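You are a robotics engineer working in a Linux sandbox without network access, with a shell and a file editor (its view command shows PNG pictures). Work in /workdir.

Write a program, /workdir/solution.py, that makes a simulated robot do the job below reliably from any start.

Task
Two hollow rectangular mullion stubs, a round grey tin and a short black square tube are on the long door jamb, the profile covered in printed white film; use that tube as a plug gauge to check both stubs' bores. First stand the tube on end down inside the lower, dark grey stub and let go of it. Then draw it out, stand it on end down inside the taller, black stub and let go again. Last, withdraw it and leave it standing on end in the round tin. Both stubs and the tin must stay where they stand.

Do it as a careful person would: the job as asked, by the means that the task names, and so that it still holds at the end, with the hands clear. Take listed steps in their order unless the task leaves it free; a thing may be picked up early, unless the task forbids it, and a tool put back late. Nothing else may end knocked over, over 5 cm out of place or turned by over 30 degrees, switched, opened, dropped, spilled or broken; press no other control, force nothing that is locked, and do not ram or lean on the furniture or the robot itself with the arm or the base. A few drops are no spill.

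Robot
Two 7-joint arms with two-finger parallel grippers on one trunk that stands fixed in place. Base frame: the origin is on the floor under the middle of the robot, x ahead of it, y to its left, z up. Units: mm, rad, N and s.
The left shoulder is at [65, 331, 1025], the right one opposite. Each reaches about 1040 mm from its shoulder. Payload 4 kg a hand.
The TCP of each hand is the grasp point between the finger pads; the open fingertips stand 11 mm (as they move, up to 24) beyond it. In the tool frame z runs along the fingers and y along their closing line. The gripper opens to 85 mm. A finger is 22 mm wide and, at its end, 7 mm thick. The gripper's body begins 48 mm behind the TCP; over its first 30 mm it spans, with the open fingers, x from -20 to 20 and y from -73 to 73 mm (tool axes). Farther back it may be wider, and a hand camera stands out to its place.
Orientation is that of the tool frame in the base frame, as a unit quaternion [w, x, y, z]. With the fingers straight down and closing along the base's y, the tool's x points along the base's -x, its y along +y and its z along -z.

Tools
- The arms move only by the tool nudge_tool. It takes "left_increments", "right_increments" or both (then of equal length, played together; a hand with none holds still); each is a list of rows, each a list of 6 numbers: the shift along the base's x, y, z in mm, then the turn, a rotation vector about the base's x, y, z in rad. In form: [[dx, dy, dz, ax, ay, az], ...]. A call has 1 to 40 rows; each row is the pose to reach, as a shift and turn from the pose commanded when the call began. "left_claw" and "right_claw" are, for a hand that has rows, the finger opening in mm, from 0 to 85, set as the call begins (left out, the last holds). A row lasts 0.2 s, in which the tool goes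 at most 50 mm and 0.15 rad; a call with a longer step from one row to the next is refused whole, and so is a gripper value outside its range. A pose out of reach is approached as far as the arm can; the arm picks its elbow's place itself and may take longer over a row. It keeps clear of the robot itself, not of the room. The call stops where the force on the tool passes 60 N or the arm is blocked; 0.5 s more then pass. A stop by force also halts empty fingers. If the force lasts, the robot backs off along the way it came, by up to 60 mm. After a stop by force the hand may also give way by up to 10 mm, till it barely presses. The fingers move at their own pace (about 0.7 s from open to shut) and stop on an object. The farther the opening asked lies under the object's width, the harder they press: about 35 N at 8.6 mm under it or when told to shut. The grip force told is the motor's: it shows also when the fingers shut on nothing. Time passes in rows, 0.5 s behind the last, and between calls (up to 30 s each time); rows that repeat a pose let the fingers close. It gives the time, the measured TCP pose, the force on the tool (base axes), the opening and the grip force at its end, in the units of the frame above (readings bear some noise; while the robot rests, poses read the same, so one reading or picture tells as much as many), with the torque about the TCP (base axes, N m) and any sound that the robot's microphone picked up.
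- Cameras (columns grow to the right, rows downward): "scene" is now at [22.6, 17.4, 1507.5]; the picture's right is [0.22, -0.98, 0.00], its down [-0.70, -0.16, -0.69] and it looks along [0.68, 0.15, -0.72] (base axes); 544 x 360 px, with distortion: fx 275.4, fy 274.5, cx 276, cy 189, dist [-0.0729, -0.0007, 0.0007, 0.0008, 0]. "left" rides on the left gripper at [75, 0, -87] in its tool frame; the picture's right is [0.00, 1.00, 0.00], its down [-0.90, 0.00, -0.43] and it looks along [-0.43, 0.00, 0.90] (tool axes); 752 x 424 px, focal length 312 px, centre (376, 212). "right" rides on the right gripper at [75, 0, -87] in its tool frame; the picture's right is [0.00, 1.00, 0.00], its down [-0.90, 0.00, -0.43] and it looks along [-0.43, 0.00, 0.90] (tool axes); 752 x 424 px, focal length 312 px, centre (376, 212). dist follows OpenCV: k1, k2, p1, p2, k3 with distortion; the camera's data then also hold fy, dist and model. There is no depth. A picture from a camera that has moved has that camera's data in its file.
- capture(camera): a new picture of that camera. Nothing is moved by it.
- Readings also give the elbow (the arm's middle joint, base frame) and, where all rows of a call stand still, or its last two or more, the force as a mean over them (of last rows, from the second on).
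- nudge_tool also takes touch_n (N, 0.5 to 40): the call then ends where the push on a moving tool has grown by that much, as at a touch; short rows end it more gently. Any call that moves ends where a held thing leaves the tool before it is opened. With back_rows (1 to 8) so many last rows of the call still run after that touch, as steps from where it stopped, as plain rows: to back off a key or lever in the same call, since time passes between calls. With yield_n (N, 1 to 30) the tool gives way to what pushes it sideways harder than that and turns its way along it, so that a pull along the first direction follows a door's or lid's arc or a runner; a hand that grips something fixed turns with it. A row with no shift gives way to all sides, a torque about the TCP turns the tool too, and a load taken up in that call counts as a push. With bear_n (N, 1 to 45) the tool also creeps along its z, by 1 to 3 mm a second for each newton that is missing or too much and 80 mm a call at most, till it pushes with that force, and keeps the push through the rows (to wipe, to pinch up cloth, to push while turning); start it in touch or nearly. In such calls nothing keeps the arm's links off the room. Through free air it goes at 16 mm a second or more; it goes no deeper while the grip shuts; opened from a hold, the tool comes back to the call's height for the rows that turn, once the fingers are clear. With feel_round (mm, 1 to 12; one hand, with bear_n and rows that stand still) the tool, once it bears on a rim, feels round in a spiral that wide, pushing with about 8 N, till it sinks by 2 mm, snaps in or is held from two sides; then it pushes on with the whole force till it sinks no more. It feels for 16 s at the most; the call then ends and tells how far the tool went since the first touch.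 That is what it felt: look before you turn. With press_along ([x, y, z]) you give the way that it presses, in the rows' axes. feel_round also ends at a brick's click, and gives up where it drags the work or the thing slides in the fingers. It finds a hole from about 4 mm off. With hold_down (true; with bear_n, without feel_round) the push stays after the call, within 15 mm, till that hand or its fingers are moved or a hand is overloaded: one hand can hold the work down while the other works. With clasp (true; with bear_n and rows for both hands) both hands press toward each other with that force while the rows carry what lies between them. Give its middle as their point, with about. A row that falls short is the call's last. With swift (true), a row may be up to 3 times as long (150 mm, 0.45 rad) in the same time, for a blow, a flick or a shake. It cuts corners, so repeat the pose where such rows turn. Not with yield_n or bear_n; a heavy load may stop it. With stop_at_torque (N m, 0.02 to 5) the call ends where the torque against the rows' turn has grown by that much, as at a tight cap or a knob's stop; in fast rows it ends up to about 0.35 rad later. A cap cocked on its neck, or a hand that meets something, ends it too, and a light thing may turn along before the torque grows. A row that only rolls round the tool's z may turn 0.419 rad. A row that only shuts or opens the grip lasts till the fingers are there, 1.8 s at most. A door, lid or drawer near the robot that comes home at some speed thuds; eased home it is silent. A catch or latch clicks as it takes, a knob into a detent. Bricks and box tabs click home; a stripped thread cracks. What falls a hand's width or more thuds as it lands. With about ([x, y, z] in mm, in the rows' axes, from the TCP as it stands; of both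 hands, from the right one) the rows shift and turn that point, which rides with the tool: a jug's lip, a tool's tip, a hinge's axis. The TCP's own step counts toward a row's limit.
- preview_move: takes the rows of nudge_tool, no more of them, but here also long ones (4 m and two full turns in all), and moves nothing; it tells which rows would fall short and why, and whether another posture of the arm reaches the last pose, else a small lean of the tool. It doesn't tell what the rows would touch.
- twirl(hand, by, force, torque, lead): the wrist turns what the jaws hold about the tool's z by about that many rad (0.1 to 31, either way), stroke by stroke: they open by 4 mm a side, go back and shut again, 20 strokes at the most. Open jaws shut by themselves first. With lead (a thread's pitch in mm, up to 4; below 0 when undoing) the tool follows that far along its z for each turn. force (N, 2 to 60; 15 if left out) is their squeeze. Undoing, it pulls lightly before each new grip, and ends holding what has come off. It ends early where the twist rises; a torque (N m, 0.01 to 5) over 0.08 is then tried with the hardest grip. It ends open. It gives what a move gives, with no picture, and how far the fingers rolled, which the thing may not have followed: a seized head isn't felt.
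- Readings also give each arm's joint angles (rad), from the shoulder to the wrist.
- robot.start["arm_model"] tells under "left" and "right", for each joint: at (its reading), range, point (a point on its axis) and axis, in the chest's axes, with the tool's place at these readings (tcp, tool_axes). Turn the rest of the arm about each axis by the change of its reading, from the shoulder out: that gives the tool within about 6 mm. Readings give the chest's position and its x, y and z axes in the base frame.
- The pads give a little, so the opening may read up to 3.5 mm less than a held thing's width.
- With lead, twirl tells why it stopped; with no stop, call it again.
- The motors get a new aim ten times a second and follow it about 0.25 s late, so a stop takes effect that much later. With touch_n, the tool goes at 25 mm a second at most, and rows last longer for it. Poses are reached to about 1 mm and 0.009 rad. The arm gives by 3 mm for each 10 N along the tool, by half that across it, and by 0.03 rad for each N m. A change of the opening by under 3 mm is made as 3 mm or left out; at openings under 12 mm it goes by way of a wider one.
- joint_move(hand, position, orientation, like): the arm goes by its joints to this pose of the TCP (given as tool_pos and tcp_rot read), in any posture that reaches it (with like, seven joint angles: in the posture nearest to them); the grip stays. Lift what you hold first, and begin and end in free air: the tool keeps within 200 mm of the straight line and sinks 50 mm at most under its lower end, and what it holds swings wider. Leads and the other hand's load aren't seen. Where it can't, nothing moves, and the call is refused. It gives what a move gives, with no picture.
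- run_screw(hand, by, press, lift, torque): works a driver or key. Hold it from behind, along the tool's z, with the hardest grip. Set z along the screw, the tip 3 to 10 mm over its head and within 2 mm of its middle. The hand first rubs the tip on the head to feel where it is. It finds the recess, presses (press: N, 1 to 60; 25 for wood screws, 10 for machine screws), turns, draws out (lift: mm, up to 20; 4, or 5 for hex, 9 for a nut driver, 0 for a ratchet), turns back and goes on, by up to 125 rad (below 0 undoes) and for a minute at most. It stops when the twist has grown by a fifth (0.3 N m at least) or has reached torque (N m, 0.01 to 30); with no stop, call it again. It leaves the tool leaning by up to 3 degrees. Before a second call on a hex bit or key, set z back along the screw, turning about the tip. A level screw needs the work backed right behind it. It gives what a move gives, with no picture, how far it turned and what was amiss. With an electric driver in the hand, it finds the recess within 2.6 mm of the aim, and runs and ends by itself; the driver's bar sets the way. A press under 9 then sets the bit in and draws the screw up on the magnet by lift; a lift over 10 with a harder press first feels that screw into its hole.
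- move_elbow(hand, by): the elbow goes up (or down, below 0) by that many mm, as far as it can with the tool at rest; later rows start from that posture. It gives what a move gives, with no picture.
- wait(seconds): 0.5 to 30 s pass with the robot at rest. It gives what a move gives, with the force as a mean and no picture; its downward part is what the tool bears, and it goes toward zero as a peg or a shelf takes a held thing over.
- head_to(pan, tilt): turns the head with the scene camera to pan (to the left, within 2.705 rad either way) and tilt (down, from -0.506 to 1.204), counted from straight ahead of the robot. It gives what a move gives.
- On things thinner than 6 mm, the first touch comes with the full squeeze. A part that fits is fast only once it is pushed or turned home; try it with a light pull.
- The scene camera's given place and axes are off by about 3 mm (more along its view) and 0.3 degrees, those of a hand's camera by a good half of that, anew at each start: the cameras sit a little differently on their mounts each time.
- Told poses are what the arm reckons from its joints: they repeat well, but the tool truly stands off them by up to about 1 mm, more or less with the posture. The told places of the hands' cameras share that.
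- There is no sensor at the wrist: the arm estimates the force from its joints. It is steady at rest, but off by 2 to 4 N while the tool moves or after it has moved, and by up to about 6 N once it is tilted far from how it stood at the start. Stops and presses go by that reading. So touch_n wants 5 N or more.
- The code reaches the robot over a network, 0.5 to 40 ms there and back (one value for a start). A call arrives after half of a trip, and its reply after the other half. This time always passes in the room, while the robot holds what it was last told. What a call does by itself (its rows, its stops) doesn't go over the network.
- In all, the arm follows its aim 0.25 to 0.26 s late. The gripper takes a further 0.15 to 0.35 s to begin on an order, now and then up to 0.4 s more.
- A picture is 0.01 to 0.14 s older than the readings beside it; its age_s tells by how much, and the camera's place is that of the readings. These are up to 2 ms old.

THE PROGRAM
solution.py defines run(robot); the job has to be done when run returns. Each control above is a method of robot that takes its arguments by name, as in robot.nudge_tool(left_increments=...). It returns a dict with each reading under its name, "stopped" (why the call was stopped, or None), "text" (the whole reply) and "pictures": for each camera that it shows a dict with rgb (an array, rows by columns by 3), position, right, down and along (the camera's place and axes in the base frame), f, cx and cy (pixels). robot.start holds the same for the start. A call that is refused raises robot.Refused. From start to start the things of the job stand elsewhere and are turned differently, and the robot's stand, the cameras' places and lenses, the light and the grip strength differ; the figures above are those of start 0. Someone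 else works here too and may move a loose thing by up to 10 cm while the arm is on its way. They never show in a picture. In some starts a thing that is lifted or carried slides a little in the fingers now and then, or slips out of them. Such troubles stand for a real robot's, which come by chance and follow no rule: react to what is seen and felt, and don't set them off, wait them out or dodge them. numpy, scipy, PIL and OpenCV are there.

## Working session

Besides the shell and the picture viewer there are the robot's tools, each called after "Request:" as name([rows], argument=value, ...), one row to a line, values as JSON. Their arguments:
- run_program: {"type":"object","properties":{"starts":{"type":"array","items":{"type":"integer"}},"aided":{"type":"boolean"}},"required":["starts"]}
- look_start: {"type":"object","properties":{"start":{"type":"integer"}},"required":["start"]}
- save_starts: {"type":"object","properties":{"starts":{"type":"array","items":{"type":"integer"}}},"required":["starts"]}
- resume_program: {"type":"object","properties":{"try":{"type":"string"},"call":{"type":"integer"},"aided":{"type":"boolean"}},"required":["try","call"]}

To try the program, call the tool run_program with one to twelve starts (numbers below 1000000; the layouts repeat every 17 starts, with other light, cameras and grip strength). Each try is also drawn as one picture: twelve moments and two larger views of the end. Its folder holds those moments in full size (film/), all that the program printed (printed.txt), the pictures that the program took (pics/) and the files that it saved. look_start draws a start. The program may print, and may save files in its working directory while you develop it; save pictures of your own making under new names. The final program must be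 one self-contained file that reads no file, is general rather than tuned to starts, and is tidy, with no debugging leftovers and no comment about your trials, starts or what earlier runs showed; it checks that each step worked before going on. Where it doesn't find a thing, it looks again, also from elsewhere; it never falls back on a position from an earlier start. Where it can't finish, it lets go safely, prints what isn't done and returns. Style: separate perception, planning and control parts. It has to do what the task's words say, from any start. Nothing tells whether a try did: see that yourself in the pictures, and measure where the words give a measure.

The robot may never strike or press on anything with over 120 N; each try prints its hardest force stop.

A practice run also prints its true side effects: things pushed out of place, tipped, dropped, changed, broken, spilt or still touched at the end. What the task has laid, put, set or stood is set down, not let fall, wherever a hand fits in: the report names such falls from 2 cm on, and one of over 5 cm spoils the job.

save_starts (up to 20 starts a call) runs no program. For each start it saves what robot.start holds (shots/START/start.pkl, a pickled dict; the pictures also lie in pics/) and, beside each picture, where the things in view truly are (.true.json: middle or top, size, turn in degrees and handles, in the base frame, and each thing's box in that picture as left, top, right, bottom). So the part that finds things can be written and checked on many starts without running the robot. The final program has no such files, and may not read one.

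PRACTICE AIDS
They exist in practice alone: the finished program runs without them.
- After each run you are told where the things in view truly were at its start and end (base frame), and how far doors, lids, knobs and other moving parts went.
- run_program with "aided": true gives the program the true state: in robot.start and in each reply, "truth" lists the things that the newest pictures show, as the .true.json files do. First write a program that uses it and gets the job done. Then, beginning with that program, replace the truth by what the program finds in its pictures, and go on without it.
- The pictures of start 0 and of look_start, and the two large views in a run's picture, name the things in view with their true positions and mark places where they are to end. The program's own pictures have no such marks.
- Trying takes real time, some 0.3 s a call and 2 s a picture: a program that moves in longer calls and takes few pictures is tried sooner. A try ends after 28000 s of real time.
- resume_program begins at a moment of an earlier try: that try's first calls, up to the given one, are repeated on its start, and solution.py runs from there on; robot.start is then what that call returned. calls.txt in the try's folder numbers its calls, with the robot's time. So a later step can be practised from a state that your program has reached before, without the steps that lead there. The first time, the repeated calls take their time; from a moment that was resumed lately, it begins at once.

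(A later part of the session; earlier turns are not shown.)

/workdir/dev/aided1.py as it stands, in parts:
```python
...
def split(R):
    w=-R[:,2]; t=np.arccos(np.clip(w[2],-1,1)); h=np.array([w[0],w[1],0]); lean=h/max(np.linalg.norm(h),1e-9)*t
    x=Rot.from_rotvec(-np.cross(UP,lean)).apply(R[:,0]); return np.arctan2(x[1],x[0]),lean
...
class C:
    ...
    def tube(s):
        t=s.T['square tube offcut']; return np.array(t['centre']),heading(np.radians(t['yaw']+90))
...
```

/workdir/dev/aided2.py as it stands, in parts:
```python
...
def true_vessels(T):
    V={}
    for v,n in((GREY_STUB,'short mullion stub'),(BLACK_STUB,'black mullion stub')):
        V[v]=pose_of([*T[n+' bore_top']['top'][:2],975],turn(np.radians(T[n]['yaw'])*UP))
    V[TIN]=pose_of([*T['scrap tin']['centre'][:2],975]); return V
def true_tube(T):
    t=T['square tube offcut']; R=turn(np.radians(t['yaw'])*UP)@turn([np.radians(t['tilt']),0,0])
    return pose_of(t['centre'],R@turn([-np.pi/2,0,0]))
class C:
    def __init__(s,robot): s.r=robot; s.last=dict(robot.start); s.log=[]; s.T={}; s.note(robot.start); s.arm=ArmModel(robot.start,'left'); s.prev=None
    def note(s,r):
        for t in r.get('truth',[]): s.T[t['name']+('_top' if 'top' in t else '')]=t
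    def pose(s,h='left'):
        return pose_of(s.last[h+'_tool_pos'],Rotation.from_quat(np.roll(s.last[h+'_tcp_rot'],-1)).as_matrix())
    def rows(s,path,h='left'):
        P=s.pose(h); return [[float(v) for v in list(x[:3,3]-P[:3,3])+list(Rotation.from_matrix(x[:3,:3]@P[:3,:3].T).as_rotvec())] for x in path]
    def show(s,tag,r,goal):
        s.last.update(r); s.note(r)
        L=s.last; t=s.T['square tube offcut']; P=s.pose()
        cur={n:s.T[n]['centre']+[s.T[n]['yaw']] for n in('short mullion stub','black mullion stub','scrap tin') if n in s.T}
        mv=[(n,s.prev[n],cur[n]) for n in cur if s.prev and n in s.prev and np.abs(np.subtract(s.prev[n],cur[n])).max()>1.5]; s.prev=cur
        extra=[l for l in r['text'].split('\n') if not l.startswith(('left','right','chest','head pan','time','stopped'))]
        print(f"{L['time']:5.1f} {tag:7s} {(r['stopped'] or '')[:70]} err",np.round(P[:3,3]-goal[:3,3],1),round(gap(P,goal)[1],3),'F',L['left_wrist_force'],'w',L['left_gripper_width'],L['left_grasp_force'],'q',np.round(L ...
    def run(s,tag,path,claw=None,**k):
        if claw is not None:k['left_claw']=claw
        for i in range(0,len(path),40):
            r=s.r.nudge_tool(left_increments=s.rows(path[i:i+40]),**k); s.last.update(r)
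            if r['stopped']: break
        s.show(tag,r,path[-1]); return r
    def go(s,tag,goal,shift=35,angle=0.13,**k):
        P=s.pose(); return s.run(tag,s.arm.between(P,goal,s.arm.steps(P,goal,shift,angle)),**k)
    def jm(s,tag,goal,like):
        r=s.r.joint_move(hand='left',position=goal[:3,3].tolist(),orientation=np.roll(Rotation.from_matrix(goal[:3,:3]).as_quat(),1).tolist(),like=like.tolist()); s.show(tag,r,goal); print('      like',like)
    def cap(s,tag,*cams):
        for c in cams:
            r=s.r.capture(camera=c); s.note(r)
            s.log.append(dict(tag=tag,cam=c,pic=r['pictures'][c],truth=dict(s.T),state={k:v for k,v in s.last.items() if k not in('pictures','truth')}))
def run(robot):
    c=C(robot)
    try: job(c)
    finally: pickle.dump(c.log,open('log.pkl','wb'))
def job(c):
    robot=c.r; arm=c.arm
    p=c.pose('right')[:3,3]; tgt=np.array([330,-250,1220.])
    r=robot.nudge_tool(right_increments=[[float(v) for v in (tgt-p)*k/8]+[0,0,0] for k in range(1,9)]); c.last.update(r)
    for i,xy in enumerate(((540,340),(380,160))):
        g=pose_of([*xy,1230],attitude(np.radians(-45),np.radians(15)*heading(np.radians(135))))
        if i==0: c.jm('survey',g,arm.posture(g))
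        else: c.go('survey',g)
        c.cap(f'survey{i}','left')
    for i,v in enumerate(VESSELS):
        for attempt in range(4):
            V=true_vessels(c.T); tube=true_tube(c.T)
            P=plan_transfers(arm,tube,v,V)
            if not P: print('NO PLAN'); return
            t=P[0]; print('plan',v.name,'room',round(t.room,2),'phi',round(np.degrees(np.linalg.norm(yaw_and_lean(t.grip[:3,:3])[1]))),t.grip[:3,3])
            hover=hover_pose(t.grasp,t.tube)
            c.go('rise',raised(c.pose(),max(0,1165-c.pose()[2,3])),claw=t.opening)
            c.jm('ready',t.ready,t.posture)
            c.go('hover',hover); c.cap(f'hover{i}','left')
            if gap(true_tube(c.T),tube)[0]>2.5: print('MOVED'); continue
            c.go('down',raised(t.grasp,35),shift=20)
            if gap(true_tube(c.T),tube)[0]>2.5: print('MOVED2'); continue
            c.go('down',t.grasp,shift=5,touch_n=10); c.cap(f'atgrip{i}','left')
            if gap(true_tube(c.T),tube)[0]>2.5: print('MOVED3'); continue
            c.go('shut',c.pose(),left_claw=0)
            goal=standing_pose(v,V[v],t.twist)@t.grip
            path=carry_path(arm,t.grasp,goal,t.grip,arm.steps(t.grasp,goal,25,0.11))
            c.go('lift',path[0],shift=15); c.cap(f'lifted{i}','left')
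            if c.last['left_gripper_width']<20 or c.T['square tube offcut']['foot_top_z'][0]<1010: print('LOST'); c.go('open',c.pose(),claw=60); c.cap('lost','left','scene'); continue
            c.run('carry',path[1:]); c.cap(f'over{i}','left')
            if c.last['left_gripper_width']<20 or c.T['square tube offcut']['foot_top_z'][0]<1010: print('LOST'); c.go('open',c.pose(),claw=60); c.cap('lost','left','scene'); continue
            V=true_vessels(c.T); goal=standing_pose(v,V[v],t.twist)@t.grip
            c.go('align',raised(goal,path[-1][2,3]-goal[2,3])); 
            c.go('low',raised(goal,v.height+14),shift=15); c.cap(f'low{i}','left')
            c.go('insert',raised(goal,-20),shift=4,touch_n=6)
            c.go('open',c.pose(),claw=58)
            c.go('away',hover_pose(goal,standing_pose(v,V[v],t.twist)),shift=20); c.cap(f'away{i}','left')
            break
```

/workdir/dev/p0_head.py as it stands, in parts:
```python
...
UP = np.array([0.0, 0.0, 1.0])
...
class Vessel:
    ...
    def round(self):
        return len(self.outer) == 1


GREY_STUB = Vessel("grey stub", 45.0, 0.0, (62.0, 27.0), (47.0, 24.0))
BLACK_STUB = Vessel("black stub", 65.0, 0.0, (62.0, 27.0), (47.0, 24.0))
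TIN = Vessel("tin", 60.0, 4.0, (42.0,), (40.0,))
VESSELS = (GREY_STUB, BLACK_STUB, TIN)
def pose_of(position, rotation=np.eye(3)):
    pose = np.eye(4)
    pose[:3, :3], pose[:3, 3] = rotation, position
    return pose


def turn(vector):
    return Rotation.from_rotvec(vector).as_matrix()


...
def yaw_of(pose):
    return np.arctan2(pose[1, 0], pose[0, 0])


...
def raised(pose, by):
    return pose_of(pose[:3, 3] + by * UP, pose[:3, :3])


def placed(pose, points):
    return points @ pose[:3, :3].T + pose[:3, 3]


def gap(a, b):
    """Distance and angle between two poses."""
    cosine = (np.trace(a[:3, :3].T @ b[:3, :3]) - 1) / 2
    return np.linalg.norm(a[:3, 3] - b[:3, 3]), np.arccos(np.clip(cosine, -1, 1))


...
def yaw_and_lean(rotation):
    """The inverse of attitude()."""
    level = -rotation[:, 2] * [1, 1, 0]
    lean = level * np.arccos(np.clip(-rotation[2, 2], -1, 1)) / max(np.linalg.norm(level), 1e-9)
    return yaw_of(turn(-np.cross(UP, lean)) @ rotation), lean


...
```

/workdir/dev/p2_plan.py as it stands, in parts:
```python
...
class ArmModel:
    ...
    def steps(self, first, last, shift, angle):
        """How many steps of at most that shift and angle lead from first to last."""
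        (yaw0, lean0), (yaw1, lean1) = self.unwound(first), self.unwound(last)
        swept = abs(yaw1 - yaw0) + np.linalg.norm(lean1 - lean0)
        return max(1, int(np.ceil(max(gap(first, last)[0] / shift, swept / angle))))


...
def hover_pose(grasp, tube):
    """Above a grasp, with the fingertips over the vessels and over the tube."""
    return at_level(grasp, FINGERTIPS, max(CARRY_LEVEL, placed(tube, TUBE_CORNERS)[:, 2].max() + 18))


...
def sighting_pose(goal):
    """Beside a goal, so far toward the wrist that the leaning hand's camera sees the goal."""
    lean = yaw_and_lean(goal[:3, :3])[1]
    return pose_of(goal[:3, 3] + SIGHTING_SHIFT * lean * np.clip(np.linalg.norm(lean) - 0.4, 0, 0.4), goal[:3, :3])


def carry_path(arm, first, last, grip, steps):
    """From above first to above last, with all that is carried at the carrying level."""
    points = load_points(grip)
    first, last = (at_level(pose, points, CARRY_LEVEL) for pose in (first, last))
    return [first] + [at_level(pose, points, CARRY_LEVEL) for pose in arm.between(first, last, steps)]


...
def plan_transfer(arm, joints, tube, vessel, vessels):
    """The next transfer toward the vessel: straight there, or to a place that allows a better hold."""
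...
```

```bash
cd /workdir/dev && python3 - <<'E'
s=open('aided2.py').read()
s=s.replace("        print(f\"{L['time']:5.1f} {tag:7s}","        if mv: print(tag,'VESSELMOVED',mv)\n        note(f\"{L['time']:5.1f} {tag:7s}")
s=s.replace("; print('      like',like)","; note('      like',like)")
s=s.replace("class C:","def note(*a):\n    with open('trace.txt','a') as f: print(*a,file=f)\nclass C:")
a=s.index("    for i,v in enumerate(VESSELS):")
s=s[:a]+'''    n=0
    for i,v in enumerate(VESSELS):
        for attempt in range(5):
            n+=1
            V=true_vessels(c.T); tube=true_tube(c.T)
            t=plan_transfer(arm,np.array(c.last['left_joint angles']),tube,v,V)
            if not t: print('NO PLAN',c.T['square tube offcut']); c.cap('noplan','left','scene'); return
            relay=t.target[2,2]<0.5
            note('plan',v.name,'relay',relay,'room',round(t.room,2),'phi',round(np.degrees(np.linalg.norm(yaw_and_lean(t.grip[:3,:3])[1]))),t.grip[:3,3])
            hover=hover_pose(t.grasp,t.tube)
            def moved(tag):
                if gap(true_tube(c.T),tube)[0]>2.5: print('MOVED',tag,n,c.last['time'],tube[:3,3],c.T['square tube offcut']['centre'],c.T['square tube offcut']['yaw']); return True
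            def lost(tag):
                rel=np.linalg.inv(c.pose()@np.linalg.inv(t.grip))@true_tube(c.T)
                if np.abs(rel[:3,3]).max()>2.5: print('slid',tag,n,np.round(rel[:3,3],1),np.round(np.degrees(np.arcsin(abs(rel[0,2])))))
                if c.last['left_gripper_width']<20 or np.abs(rel[:3,3]).max()>40:
                    print('LOST',tag,n,c.last['left_gripper_width'],c.T['square tube offcut']); c.go('open',c.pose(),claw=60); c.cap('lost','left','scene'); return True
            c.go('rise',raised(c.pose(),max(0,1190-c.pose()[2,3])),claw=t.opening)
            c.jm('ready',t.ready,t.posture); c.cap(f'ready{n}','left')
            if moved('ready'): continue
            c.go('hover',hover); c.cap(f'hover{n}','left')
            if moved('hover'): continue
            c.go('down',raised(t.grasp,35),shift=20)
            if moved('down'): continue
            c.go('down',t.grasp,shift=5,touch_n=10); c.cap(f'atgrip{n}','left')
            if moved('atgrip'): continue
            c.go('shut',c.pose(),left_claw=0)
            goal=t.target@t.grip; sight=sighting_pose(goal)
            path=carry_path(arm,t.grasp,sight,t.grip,arm.steps(t.grasp,sight,25,0.11))
            c.go('lift',path[0],shift=15); c.cap(f'lifted{n}','left')
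            if lost('lift'): continue
            c.run('carry',path[1:]); c.cap(f'sight{n}','left')
            if lost('carry'): continue
            c.go('align',raised(goal,path[-1][2,3]-goal[2,3])); c.cap(f'over{n}','left')
            if lost('align'): continue
            c.go('low',raised(goal,(10 if relay else v.height)+18),shift=15)
            if lost('low'): continue
            c.go('insert',raised(goal,-20),shift=4,touch_n=6); lost('insert')
            c.go('open',c.pose(),claw=t.opening)
            c.go('away',hover_pose(goal,t.target),shift=20); c.cap(f'away{n}','left')
            if not relay: break
'''
open('aided3.py','w').write(s)
E
cat p0_head.py p2_plan.py aided3.py > ../solution.py; grep -n "lost(" aided3.py | head -2
```

```text
68:            def lost(tag):
86:            if lost('lift'): continue
```

Request:
run_program(starts=[20,28,30,21,31,33,104,205,306,407], aided=true)

```text
start 20: the program ran to its end; ended at 125 s after 85 calls; force stops 0; side effects: none; picture: runs/005_start20/film.png
truly, at the start (base frame, mm): square tube offcut middle [544.0, 322.0, 990.0], turned -92.0 degrees; short mullion stub bore top [322.0, 112.0, 975.0], turned -44.0 degrees; black mullion stub bore top [429.0, 207.0, 975.0], turned -123.0 degrees; scrap tin top [650.0, 439.0, 979.0], turned -45.0 degrees; short mullion stub middle [325.0, 109.0, 997.0], turned -44.0 degrees; black mullion stub middle [427.0, 204.0, 1007.0], turned -123.0 degrees; jamb end channel middle [231.0, 16.0, 959.0], slid to 7.0 (shut 0.0, open 20.0); scrap tin middle [650.0, 439.0, 1005.0], turned -45.0 degrees; white wedge middle [665.0, 99.0, 935.0], turned -45.0 degrees; black head profile middle [330.0, 794.0, 952.0], turned -45.0 degrees
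truly, at the end (base frame, mm): square tube offcut middle [651.0, 440.0, 1054.0], turned 45.0 degrees; short mullion stub bore top [322.0, 112.0, 975.0], turned -44.0 degrees; black mullion stub bore top [429.0, 207.0, 975.0], turned -123.0 degrees; scrap tin top [650.0, 439.0, 979.0], turned -45.0 degrees; scrap tin middle [650.0, 439.0, 1005.0], turned -45.0 degrees; door jamb profile middle [789.0, 577.0, 952.0], turned -45.0 degrees; rear jamb screw middle [813.0, 601.0, 964.0], turned -45.0 degrees; pale grey cover trim middle [883.0, 436.0, 940.0], turned -45.0 degrees; black mullion stub middle [427.0, 204.0, 1007.0], turned -123.0 degrees; jamb end channel middle [231.0, 16.0, 959.0], slid to 7.0 (shut 0.0, open 20.0); white wedge middle [665.0, 99.0, 935.0], turned -45.0 degrees; short mullion stub middle [325.0, 109.0, 997.0], turned -44.0 degrees; yellow-faced mallet middle [946.0, 338.0, 946.0], turned -47.0 degrees; long grey offcut middle [443.0, -336.0, 805.0], turned -35.0 degrees; driver bit middle [502.0, -243.0, 810.0], turned 49.0 degrees; driver bit middle [510.0, -250.0, 810.0], turned 49.0 degrees
truly, parts that move: jamb end channel slides from 0 (shut) to 20 (open) mm: 7 at the start, 7 to 7 on the way, 7 at the end
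slid insert 2 [ 1.1 -0.8 -6.7] 1.0

start 28: the program ran to its end; ended at 133 s after 85 calls; force stops 0; side effects: none; picture: runs/005_start28/film.png
truly, at the start (base frame, mm): square tube offcut middle [568.0, 332.0, 990.0], turned 42.0 degrees; short mullion stub bore top [322.0, 112.0, 975.0], turned -44.0 degrees; black mullion stub bore top [456.0, 244.0, 975.0], turned 48.0 degrees; scrap tin top [614.0, 417.0, 979.0], turned -155.0 degrees; short mullion stub middle [325.0, 109.0, 997.0], turned -44.0 degrees; black mullion stub middle [459.0, 247.0, 1007.0], turned 48.0 degrees; jamb end channel middle [231.0, 16.0, 959.0], slid to 7.0 (shut 0.0, open 20.0); white wedge middle [665.0, 99.0, 935.0], turned -45.0 degrees; scrap tin middle [614.0, 417.0, 1005.0], turned -155.0 degrees; black head profile middle [330.0, 794.0, 952.0], turned -45.0 degrees; short black offcut middle [535.0, -203.0, 812.0], turned 61.0 degrees; teal tapping block middle [569.0, -193.0, 813.0], turned -25.0 degrees; driver bit middle [502.0, -243.0, 810.0], turned 49.0 degrees; driver bit middle [510.0, -250.0, 810.0], turned 49.0 degrees; tall white offcut middle [551.0, -253.0, 815.0], turned -26.0 degrees; small bit box middle [506.0, -247.0, 807.0], turned -41.0 degrees
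truly, at the end (base frame, mm): square tube offcut middle [613.0, 418.0, 1054.0], turned -135.0 degrees; short mullion stub bore top [322.0, 112.0, 975.0], turned -44.0 degrees; scrap tin top [614.0, 417.0, 979.0], turned -155.0 degrees; scrap tin middle [614.0, 417.0, 1005.0], turned -155.0 degrees; front jamb screw middle [707.0, 495.0, 964.0], turned -45.0 degrees; black mullion stub middle [459.0, 247.0, 1007.0], turned 48.0 degrees; door jamb profile middle [789.0, 577.0, 952.0], turned -45.0 degrees; rear jamb screw middle [813.0, 601.0, 964.0], turned -45.0 degrees; pale grey cover trim middle [883.0, 436.0, 940.0], turned -45.0 degrees; jamb end channel middle [231.0, 16.0, 959.0], slid to 7.0 (shut 0.0, open 20.0); white wedge middle [665.0, 99.0, 935.0], turned -45.0 degrees; short mullion stub middle [325.0, 109.0, 997.0], turned -44.0 degrees; long grey offcut middle [443.0, -336.0, 805.0], turned -35.0 degrees; driver bit middle [502.0, -243.0, 810.0], turned 49.0 degrees; driver bit middle [510.0, -250.0, 810.0], turned 49.0 degrees
truly, parts that move: jamb end channel slides from 0 (shut) to 20 (open) mm: 7 at the start, 7 to 7 on the way, 7 at the end

start 30: the program ran to its end; ended at 133 s after 85 calls; force stops 0; side effects: none; picture: runs/005_start30/film.png
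truly, at the start (base frame, mm): square tube offcut middle [533.0, 321.0, 990.0], turned -152.0 degrees; short mullion stub bore top [322.0, 112.0, 975.0], turned -44.0 degrees; black mullion stub bore top [417.0, 195.0, 975.0], turned -153.0 degrees; scrap tin top [586.0, 412.0, 979.0], turned 54.0 degrees; short mullion stub middle [325.0, 109.0, 997.0], turned -44.0 degrees; black mullion stub middle [414.0, 193.0, 1007.0], turned -153.0 degrees; scrap tin middle [586.0, 412.0, 1005.0], turned 54.0 degrees; jamb end channel middle [231.0, 16.0, 959.0], slid to 7.0 (shut 0.0, open 20.0); white wedge middle [665.0, 99.0, 935.0], turned -45.0 degrees; front jamb screw middle [707.0, 495.0, 964.0], turned -45.0 degrees; short black offcut middle [535.0, -203.0, 812.0], turned 61.0 degrees; teal tapping block middle [569.0, -193.0, 813.0], turned -25.0 degrees
truly, at the end (base frame, mm): square tube offcut middle [587.0, 413.0, 1054.0], turned 45.0 degrees; short mullion stub bore top [322.0, 112.0, 975.0], turned -44.0 degrees; black mullion stub bore top [417.0, 195.0, 975.0], turned -153.0 degrees; scrap tin top [586.0, 412.0, 979.0], turned 54.0 degrees; scrap tin middle [586.0, 412.0, 1005.0], turned 54.0 degrees; front jamb screw middle [707.0, 495.0, 964.0], turned -45.0 degrees; black mullion stub middle [414.0, 193.0, 1007.0], turned -153.0 degrees; door jamb profile middle [789.0, 577.0, 952.0], turned -45.0 degrees; rear jamb screw middle [813.0, 601.0, 964.0], turned -45.0 degrees; pale grey cover trim middle [883.0, 436.0, 940.0], turned -45.0 degrees; jamb end channel middle [231.0, 16.0, 959.0], slid to 7.0 (shut 0.0, open 20.0); white wedge middle [665.0, 99.0, 935.0], turned -45.0 degrees; short mullion stub middle [325.0, 109.0, 997.0], turned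 -44.0 degrees; long grey offcut middle [443.0, -336.0, 805.0], turned -35.0 degrees; driver bit middle [502.0, -243.0, 810.0], turned 49.0 degrees; driver bit middle [510.0, -250.0, 810.0], turned 49.0 degrees
truly, parts that move: jamb end channel slides from 0 (shut) to 20 (open) mm: 7 at the start, 7 to 7 on the way, 7 at the end

start 21: the program ran to its end; ended at 113 s after 85 calls; force stops 0; side effects: none; picture: runs/005_start21/film.png
truly, at the start (base frame, mm): square tube offcut middle [471.0, 281.0, 990.0], turned 5.0 degrees; short mullion stub bore top [252.0, 41.0, 975.0], turned -44.0 degrees; black mullion stub bore top [365.0, 129.0, 975.0], turned -123.0 degrees; scrap tin top [553.0, 382.0, 979.0], turned 137.0 degrees; black mullion stub middle [363.0, 125.0, 1007.0], turned -123.0 degrees; short mullion stub middle [255.0, 38.0, 997.0], turned -44.0 degrees; scrap tin middle [553.0, 382.0, 1005.0], turned 137.0 degrees; jamb end channel middle [160.0, -55.0, 959.0], slid to 7.0 (shut 0.0, open 20.0); white wedge middle [594.0, 28.0, 935.0], turned -45.0 degrees; door jamb profile middle [718.0, 506.0, 952.0], turned -45.0 degrees; black head profile middle [260.0, 723.0, 952.0], turned -45.0 degrees; rear jamb screw middle [742.0, 530.0, 964.0], turned -45.0 degrees
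truly, at the end (base frame, mm): square tube offcut middle [553.0, 382.0, 1054.0], turned 135.0 degrees; short mullion stub bore top [252.0, 41.0, 975.0], turned -44.0 degrees; scrap tin top [553.0, 382.0, 979.0], turned 137.0 degrees; scrap tin middle [553.0, 382.0, 1005.0], turned 137.0 degrees; front jamb screw middle [636.0, 424.0, 964.0], turned -45.0 degrees; door jamb profile middle [718.0, 506.0, 952.0], turned -45.0 degrees; pale grey cover trim middle [813.0, 365.0, 940.0], turned -45.0 degrees; short mullion stub middle [255.0, 38.0, 997.0], turned -44.0 degrees; jamb end channel middle [160.0, -55.0, 959.0], slid to 7.0 (shut 0.0, open 20.0); black mullion stub middle [363.0, 125.0, 1007.0], turned -123.0 degrees; white wedge middle [594.0, 28.0, 935.0], turned -45.0 degrees; driver bit middle [431.0, -314.0, 810.0], turned 49.0 degrees; short black offcut middle [464.0, -274.0, 812.0], turned 61.0 degrees; driver bit middle [439.0, -321.0, 810.0], turned 49.0 degrees; small bit box middle [435.0, -318.0, 807.0], turned -41.0 degrees; tall white offcut middle [480.0, -324.0, 815.0], turned -26.0 degrees
truly, parts that move: jamb end channel slides from 0 (shut) to 20 (open) mm: 7 at the start, 7 to 7 on the way, 7 at the end

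start 31: the program ran to its end; ended at 125 s after 85 calls; force stops 0; side effects: none; picture: runs/005_start31/film.png
truly, at the start (base frame, mm): square tube offcut middle [505.0, 332.0, 990.0], turned -43.0 degrees; short mullion stub bore top [322.0, 112.0, 975.0], turned -44.0 degrees; black mullion stub bore top [421.0, 215.0, 975.0], turned -45.0 degrees; scrap tin top [623.0, 451.0, 979.0], turned -127.0 degrees; short mullion stub middle [325.0, 109.0, 997.0], turned -44.0 degrees; black mullion stub middle [424.0, 212.0, 1007.0], turned -45.0 degrees; jamb end channel middle [231.0, 16.0, 959.0], slid to 7.0 (shut 0.0, open 20.0); scrap tin middle [623.0, 451.0, 1005.0], turned -127.0 degrees; white wedge middle [665.0, 99.0, 935.0], turned -45.0 degrees; short black offcut middle [535.0, -203.0, 812.0], turned 61.0 degrees; teal tapping block middle [569.0, -193.0, 813.0], turned -25.0 degrees; driver bit middle [502.0, -243.0, 810.0], turned 49.0 degrees; driver bit middle [510.0, -250.0, 810.0], turned 49.0 degrees; tall white offcut middle [551.0, -253.0, 815.0], turned -26.0 degrees; small bit box middle [506.0, -247.0, 807.0], turned -41.0 degrees
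truly, at the end (base frame, mm): square tube offcut middle [622.0, 450.0, 1054.0], turned 45.0 degrees; short mullion stub bore top [322.0, 112.0, 975.0], turned -44.0 degrees; black mullion stub bore top [421.0, 215.0, 975.0], turned -45.0 degrees; scrap tin top [623.0, 451.0, 979.0], turned -127.0 degrees; scrap tin middle [623.0, 451.0, 1005.0], turned -127.0 degrees; door jamb profile middle [789.0, 577.0, 952.0], turned -45.0 degrees; rear jamb screw middle [813.0, 601.0, 964.0], turned -45.0 degrees; pale grey cover trim middle [883.0, 436.0, 940.0], turned -45.0 degrees; black mullion stub middle [424.0, 212.0, 1007.0], turned -45.0 degrees; jamb end channel middle [231.0, 16.0, 959.0], slid to 7.0 (shut 0.0, open 20.0); short mullion stub middle [325.0, 109.0, 997.0], turned -44.0 degrees; white wedge middle [665.0, 99.0, 935.0], turned -45.0 degrees; long grey offcut middle [443.0, -336.0, 805.0], turned -35.0 degrees; driver bit middle [502.0, -243.0, 810.0], turned 49.0 degrees; driver bit middle [510.0, -250.0, 810.0], turned 49.0 degrees
truly, parts that move: jamb end channel slides from 0 (shut) to 20 (open) mm: 7 at the start, 7 to 7 on the way, 7 at the end

start 33: the program ran to its end; ended at 126 s after 85 calls; force stops 0; side effects: none; picture: runs/005_start33/film.png
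truly, at the start (base frame, mm): square tube offcut middle [441.0, 284.0, 990.0], turned -28.0 degrees; short mullion stub bore top [252.0, 41.0, 975.0], turned -44.0 degrees; black mullion stub bore top [376.0, 137.0, 975.0], turned -150.0 degrees; scrap tin top [579.0, 390.0, 979.0], turned -131.0 degrees; black mullion stub middle [373.0, 135.0, 1007.0], turned -150.0 degrees; short mullion stub middle [255.0, 38.0, 997.0], turned -44.0 degrees; white wedge middle [594.0, 29.0, 935.0], turned -45.0 degrees; scrap tin middle [579.0, 390.0, 1005.0], turned -131.0 degrees; jamb end channel middle [160.0, -55.0, 959.0], slid to 7.0 (shut 0.0, open 20.0); black head profile middle [260.0, 723.0, 952.0], turned -45.0 degrees; sponge middle [841.0, 50.0, 946.0]; door jamb profile middle [718.0, 507.0, 952.0], turned -45.0 degrees
truly, at the end (base frame, mm): square tube offcut middle [579.0, 390.0, 1054.0], turned 90.0 degrees; short mullion stub bore top [252.0, 41.0, 975.0], turned -44.0 degrees; black mullion stub bore top [376.0, 137.0, 975.0], turned -150.0 degrees; scrap tin top [579.0, 390.0, 979.0], turned -131.0 degrees; scrap tin middle [579.0, 390.0, 1005.0], turned -131.0 degrees; front jamb screw middle [636.0, 425.0, 964.0], turned -45.0 degrees; door jamb profile middle [718.0, 507.0, 952.0], turned -45.0 degrees; pale grey cover trim middle [813.0, 366.0, 940.0], turned -45.0 degrees; short mullion stub middle [255.0, 38.0, 997.0], turned -44.0 degrees; jamb end channel middle [160.0, -55.0, 959.0], slid to 7.0 (shut 0.0, open 20.0); black mullion stub middle [373.0, 135.0, 1007.0], turned -150.0 degrees; driver bit middle [431.0, -314.0, 810.0], turned 49.0 degrees; short black offcut middle [464.0, -274.0, 812.0], turned 61.0 degrees; white wedge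 middle [594.0, 29.0, 935.0], turned -45.0 degrees; driver bit middle [439.0, -321.0, 810.0], turned 49.0 degrees; yellow-faced mallet middle [875.0, 267.0, 946.0], turned -47.0 degrees
truly, parts that move: jamb end channel slides from 0 (shut) to 20 (open) mm: 7 at the start, 7 to 7 on the way, 7 at the end

start 104: the program ran to its end; ended at 99 s after 65 calls; force stops 0; side effects: none; picture: runs/005_start104/film.png
truly, at the start (base frame, mm): square tube offcut middle [509.0, 368.0, 990.0], turned 45.0 degrees; short mullion stub bore top [287.0, 147.0, 975.0], turned -44.0 degrees; black mullion stub bore top [357.0, 226.0, 975.0], turned 117.0 degrees; scrap tin top [582.0, 424.0, 979.0], turned -50.0 degrees; short mullion stub middle [290.0, 144.0, 997.0], turned -44.0 degrees; black mullion stub middle [356.0, 230.0, 1007.0], turned 117.0 degrees; jamb end channel middle [196.0, 51.0, 959.0], slid to 7.0 (shut 0.0, open 20.0); scrap tin middle [582.0, 424.0, 1005.0], turned -50.0 degrees; white wedge middle [629.0, 135.0, 935.0], turned -45.0 degrees; black head profile middle [295.0, 829.0, 952.0], turned -45.0 degrees; short black offcut middle [500.0, -168.0, 812.0], turned 61.0 degrees
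truly, at the end (base frame, mm): square tube offcut middle [580.0, 424.0, 1054.0], turned -134.0 degrees; short mullion stub bore top [287.0, 147.0, 975.0], turned -44.0 degrees; black mullion stub bore top [357.0, 226.0, 975.0], turned 117.0 degrees; scrap tin top [582.0, 424.0, 979.0], turned -50.0 degrees; scrap tin middle [582.0, 424.0, 1005.0], turned -50.0 degrees; door jamb profile middle [754.0, 613.0, 952.0], turned -45.0 degrees; black mullion stub middle [356.0, 230.0, 1007.0], turned 117.0 degrees; pale grey cover trim middle [848.0, 472.0, 940.0], turned -45.0 degrees; white wedge middle [629.0, 135.0, 935.0], turned -45.0 degrees; jamb end channel middle [196.0, 51.0, 959.0], slid to 7.0 (shut 0.0, open 20.0); long grey offcut middle [408.0, -300.0, 805.0], turned -35.0 degrees; driver bit middle [466.0, -208.0, 810.0], turned 49.0 degrees; driver bit middle [475.0, -215.0, 810.0], turned 49.0 degrees; long thin white offcut middle [414.0, -349.0, 802.0], turned -30.0 degrees; steel air screwdriver middle [472.0, -374.0, 834.0], turned -27.0 degrees; short mullion stub middle [290.0, 144.0, 997.0], turned -44.0 degrees
truly, parts that move: jamb end channel slides from 0 (shut) to 20 (open) mm: 7 at the start, 7 to 7 on the way, 7 at the end; steel air screwdriver trigger slides from 0 (shut) to 6 (open) mm: -0 at the start, -0 to -0 on the way, -0 at the end; steel air screwdriver direction switch slides from 0 (shut) to 12 (open) mm: 0 at the start, 0 to 0 on the way, 0 at the end

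start 205: the program ran to its end; ended at 94 s after 65 calls; force stops 0; side effects: none; picture: runs/005_start205/film.png
truly, at the start (base frame, mm): square tube offcut middle [439.0, 313.0, 990.0], turned -169.0 degrees; short mullion stub bore top [252.0, 112.0, 975.0], turned -44.0 degrees; scrap tin top [546.0, 399.0, 979.0], turned 60.0 degrees; black mullion stub middle [336.0, 180.0, 1007.0], turned -100.0 degrees; short mullion stub middle [255.0, 109.0, 997.0], turned -44.0 degrees; white wedge middle [594.0, 99.0, 935.0], turned -45.0 degrees; scrap tin middle [546.0, 399.0, 1005.0], turned 60.0 degrees; jamb end channel middle [160.0, 16.0, 959.0], slid to 7.0 (shut 0.0, open 20.0); front jamb screw middle [636.0, 495.0, 964.0], turned -45.0 degrees; black head profile middle [260.0, 794.0, 952.0], turned -45.0 degrees; teal tapping block middle [499.0, -193.0, 813.0], turned -25.0 degrees; short black offcut middle [464.0, -203.0, 812.0], turned 61.0 degrees
truly, at the end (base frame, mm): square tube offcut middle [546.0, 400.0, 1054.0], turned 0.0 degrees; short mullion stub bore top [252.0, 112.0, 975.0], turned -44.0 degrees; scrap tin middle [546.0, 399.0, 1005.0], turned 60.0 degrees; front jamb screw middle [636.0, 495.0, 964.0], turned -45.0 degrees; door jamb profile middle [718.0, 577.0, 952.0], turned -45.0 degrees; black mullion stub middle [336.0, 180.0, 1007.0], turned -100.0 degrees; pale grey cover trim middle [813.0, 436.0, 940.0], turned -45.0 degrees; white wedge middle [594.0, 99.0, 935.0], turned -45.0 degrees; jamb end channel middle [160.0, 16.0, 959.0], slid to 7.0 (shut 0.0, open 20.0); short mullion stub middle [255.0, 109.0, 997.0], turned -44.0 degrees; driver bit middle [431.0, -243.0, 810.0], turned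 49.0 degrees; driver bit middle [439.0, -250.0, 810.0], turned 49.0 degrees; long grey offcut middle [372.0, -336.0, 805.0], turned -35.0 degrees; short black offcut middle [464.0, -203.0, 812.0], turned 61.0 degrees; small bit box middle [435.0, -247.0, 807.0], turned -41.0 degrees; tall white offcut middle [480.0, -253.0, 815.0], turned -26.0 degrees
truly, parts that move: jamb end channel slides from 0 (shut) to 20 (open) mm: 7 at the start, 7 to 7 on the way, 7 at the end; steel air screwdriver trigger slides from 0 (shut) to 6 (open) mm: -0 at the start, -0 to -0 on the way, -0 at the end; steel air screwdriver direction switch slides from 0 (shut) to 12 (open) mm: 0 at the start, 0 to 0 on the way, 0 at the end
slid align 1 [ 1.  -0.4 -3.2] 1.0
slid low 1 [ 1.   0.2 -3.1] 0.0
slid insert 1 [ 0.8  0.4 -3.2] 0.0

start 306: the program ran to its end; ended at 92 s after 65 calls; force stops 0; side effects: none; picture: runs/005_start306/film.png
truly, at the start (base frame, mm): square tube offcut middle [443.0, 326.0, 990.0], turned 41.0 degrees; short mullion stub bore top [252.0, 112.0, 975.0], turned -44.0 degrees; black mullion stub bore top [364.0, 230.0, 975.0], turned 167.0 degrees; scrap tin top [546.0, 387.0, 979.0], turned 136.0 degrees; scrap tin middle [546.0, 387.0, 1005.0], turned 136.0 degrees; black mullion stub middle [361.0, 231.0, 1007.0], turned 167.0 degrees; short mullion stub middle [255.0, 109.0, 997.0], turned -44.0 degrees; white wedge middle [594.0, 99.0, 935.0], turned -45.0 degrees; front jamb screw middle [636.0, 495.0, 964.0], turned -45.0 degrees; jamb end channel middle [160.0, 16.0, 959.0], slid to 7.0 (shut 0.0, open 20.0); door jamb profile middle [718.0, 577.0, 952.0], turned -45.0 degrees; teal tapping block middle [499.0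, -193.0, 813.0], turned -25.0 degrees; short black offcut middle [464.0, -203.0, 812.0], turned 61.0 degrees; rear jamb screw middle [742.0, 601.0, 964.0], turned -45.0 degrees; driver bit middle [431.0, -243.0, 810.0], turned 49.0 degrees; tall white offcut middle [481.0, -253.0, 815.0], turned -26.0 degrees
truly, at the end (base frame, mm): square tube offcut middle [546.0, 387.0, 1054.0], turned -180.0 degrees; short mullion stub bore top [252.0, 112.0, 975.0], turned -44.0 degrees; scrap tin top [546.0, 387.0, 979.0], turned 136.0 degrees; scrap tin middle [546.0, 387.0, 1005.0], turned 136.0 degrees; front jamb screw middle [636.0, 495.0, 964.0], turned -45.0 degrees; black mullion stub middle [361.0, 231.0, 1007.0], turned 167.0 degrees; door jamb profile middle [718.0, 577.0, 952.0], turned -45.0 degrees; pale grey cover trim middle [813.0, 436.0, 940.0], turned -45.0 degrees; white wedge middle [594.0, 99.0, 935.0], turned -45.0 degrees; jamb end channel middle [160.0, 16.0, 959.0], slid to 7.0 (shut 0.0, open 20.0); short mullion stub middle [255.0, 109.0, 997.0], turned -44.0 degrees; driver bit middle [431.0, -243.0, 810.0], turned 49.0 degrees; driver bit middle [439.0, -250.0, 810.0], turned 49.0 degrees; long grey offcut middle [372.0, -336.0, 805.0], turned -35.0 degrees; small bit box middle [435.0, -247.0, 807.0], turned -41.0 degrees; tall white offcut middle [481.0, -253.0, 815.0], turned -26.0 degrees
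truly, parts that move: jamb end channel slides from 0 (shut) to 20 (open) mm: 7 at the start, 7 to 7 on the way, 7 at the end; steel air screwdriver trigger slides from 0 (shut) to 6 (open) mm: -0 at the start, -0 to -0 on the way, -0 at the end

start 407: the program ran to its end; ended at 119 s after 85 calls; force stops 0; side effects: none; picture: runs/005_start407/film.png
truly, at the start (base frame, mm): square tube offcut middle [441.0, 284.0, 990.0], turned -28.0 degrees; short mullion stub bore top [252.0, 41.0, 975.0], turned -44.0 degrees; black mullion stub bore top [376.0, 137.0, 975.0], turned -150.0 degrees; scrap tin top [579.0, 390.0, 979.0], turned -131.0 degrees; black mullion stub middle [373.0, 135.0, 1007.0], turned -150.0 degrees; short mullion stub middle [255.0, 38.0, 997.0], turned -44.0 degrees; white wedge middle [594.0, 28.0, 935.0], turned -45.0 degrees; scrap tin middle [579.0, 390.0, 1005.0], turned -131.0 degrees; jamb end channel middle [160.0, -55.0, 959.0], slid to 7.0 (shut 0.0, open 20.0); sponge middle [841.0, 50.0, 946.0]
truly, at the end (base frame, mm): square tube offcut middle [579.0, 390.0, 1054.0], turned 90.0 degrees; short mullion stub bore top [252.0, 41.0, 975.0], turned -44.0 degrees; black mullion stub bore top [376.0, 137.0, 975.0], turned -150.0 degrees; scrap tin middle [579.0, 390.0, 1005.0], turned -131.0 degrees; front jamb screw middle [636.0, 424.0, 964.0], turned -45.0 degrees; door jamb profile middle [718.0, 506.0, 952.0], turned -45.0 degrees; pale grey cover trim middle [813.0, 365.0, 940.0], turned -45.0 degrees; short mullion stub middle [255.0, 38.0, 997.0], turned -44.0 degrees; jamb end channel middle [160.0, -55.0, 959.0], slid to 7.0 (shut 0.0, open 20.0); black mullion stub middle [373.0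, 135.0, 1007.0], turned -150.0 degrees; driver bit middle [431.0, -314.0, 810.0], turned 49.0 degrees; short black offcut middle [464.0, -274.0, 812.0], turned 61.0 degrees; driver bit middle [439.0, -321.0, 810.0], turned 49.0 degrees; white wedge middle [594.0, 28.0, 935.0], turned -45.0 degrees; yellow-faced mallet middle [875.0, 267.0, 946.0], turned -47.0 degrees; small bit box middle [435.0, -318.0, 807.0], turned -41.0 degrees
truly, parts that move: jamb end channel slides from 0 (shut) to 20 (open) mm: 7 at the start, 7 to 7 on the way, 7 at the end
```

```bash
cd /workdir/dev && cat > data.py <<'E'
import pickle,glob,sys
exec(open('/workdir/dev/p0_head.py').read())
np.set_printoptions(suppress=True,precision=2,linewidth=200)
def true_vessels(T):
    V={}
    for v,n in((GREY_STUB,'short mullion stub'),(BLACK_STUB,'black mullion stub')):
        t=T[n]; R=turn(np.radians(t['yaw'])*UP)
        V[v]=pose_of([*T[n+' bore_top']['top'][:2],975],R) if n+' bore_top' in T else pose_of(np.array([*t['centre'][:2],975])-4*R[:,0],R)
    V[TIN]=pose_of([*T['scrap tin']['centre'][:2],975]); return V
def true_tube(T):
    t=T['square tube offcut']; R=turn(np.radians(t['yaw'])*UP)@turn([np.radians(t['tilt']),0,0])
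    return pose_of(t['centre'],R@turn([-np.pi/2,0,0]))
def logs(pat='00[45]'):
    for f in sorted(glob.glob(f'/workdir/runs/{pat}_start*/log.pkl')):
        yield f.split('/')[3],pickle.load(open(f,'rb'))
def tool_of(e):
    s=e['state']; return pose_of(s['left_tool_pos'],Rotation.from_quat(np.roll(s['left_tcp_rot'],-1)).as_matrix())
def proj(p,X):
    d=X-np.array(p['position']); z=d@p['along']
    return np.stack([p['cx']+p['f']*(d@p['right'])/z,p['cy']+p['f']*(d@p['down'])/z],-1)
E
cat > t5.py <<'E'
from data import *
acc={}
def ortho(p,pose,z,r=75,k=4):
    g=np.arange(-r*k,r*k)/k; X=np.stack([*np.meshgrid(g,g),np.full((len(g),)*2,z)],-1)
    uv=proj(p,placed(pose,X)).astype(np.float32)
    ok=(uv[...,0]>0)&(uv[...,0]<751)&(uv[...,1]>0)&(uv[...,1]<423)
    return cv2.remap(p['rgb'],uv[...,0],uv[...,1],cv2.INTER_LINEAR).astype(float),ok
for n,L in logs('005'):
    for e in L:
        if n.endswith('20') and e is L[0]: print({k:v for k,v in e['pic'].items() if k!='rgb'})
        if e['tag'][:5] in('surve','ready'):
            V=true_vessels(e['truth']); tube=true_tube(e['truth'])
            for v in VESSELS:
                m,ok=ortho(e['pic'],V[v],v.height)
                if ok.mean()>.99: acc.setdefault(v.name,[]).append(m)
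            if abs(tube[2,2])>.99:
                m,ok=ortho(e['pic'],pose_of(tube[:3,3],turn(yaw_of(tube)*UP)),75,25,12)
                if ok.mean()>.99: acc.setdefault('tube',[]).append(m)
ims=[np.median(a,0).astype(np.uint8)[...,::-1].copy() for a in acc.values()]
print({k:len(a) for k,a in acc.items()})
for k,m in zip(acc,ims):
    g=m.mean(2); s=12 if k=='tube' else 4; c=(np.arange(600)-300)/s
    for nm,prof in(('x',g[290:310].mean(0)),('y',g[:,290:310].mean(1))):
        pk=[i for i in range(12,588) if prof[i]==prof[i-12:i+13].max() and prof[i]-prof[i-12:i+13].min()>15]
        print(k,nm,[(c[i].round(2),int(prof[i])) for i in pk])
cv2.imwrite('../tmp/s.png',cv2.resize(np.hstack(ims),None,fx=.65,fy=.65,interpolation=cv2.INTER_AREA))
E
python3 t5.py
```

```text
{'position': array([ 575.2,  304.7, 1332.6]), 'right': array([-0.71, -0.71,  0.  ]), 'down': array([-0.7 ,  0.69,  0.18]), 'along': array([-0.13,  0.13, -0.98]), 'f': 312.3, 'cx': 376.0, 'cy': 212.0, 'age_s': 0.021}
{'black stub': 40, 'tin': 14, 'grey stub': 31, 'tube': 20}
black stub x [(np.float64(-65.25), 112), (np.float64(-50.25), 195), (np.float64(50.75), 155), (np.float64(62.0), 206)]
black stub y [(np.float64(-71.5), 84), (np.float64(-60.75), 103), (np.float64(-44.5), 107), (np.float64(-35.0), 139), (np.float64(-26.5), 184), (np.float64(26.25), 212), (np.float64(39.75), 104)]
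tin x []
tin y [(np.float64(-54.0), 180), (np.float64(-44.0), 145), (np.float64(40.75), 174)]
grey stub x [(np.float64(-49.25), 141), (np.float64(14.25), 108), (np.float64(29.25), 118), (np.float64(51.0), 190), (np.float64(60.75), 199)]
grey stub y [(np.float64(-28.25), 219), (np.float64(1.5), 97), (np.float64(14.5), 145), (np.float64(26.75), 214)]
tube x [(np.float64(-17.0), 222), (np.float64(14.33), 155), (np.float64(18.17), 168), (np.float64(20.25), 222), (np.float64(23.67), 189)]
tube y [(np.float64(-19.08), 109), (np.float64(-16.83), 116), (np.float64(-14.25), 195), (np.float64(14.58), 193), (np.float64(18.33), 223), (np.float64(20.83), 217)]
```

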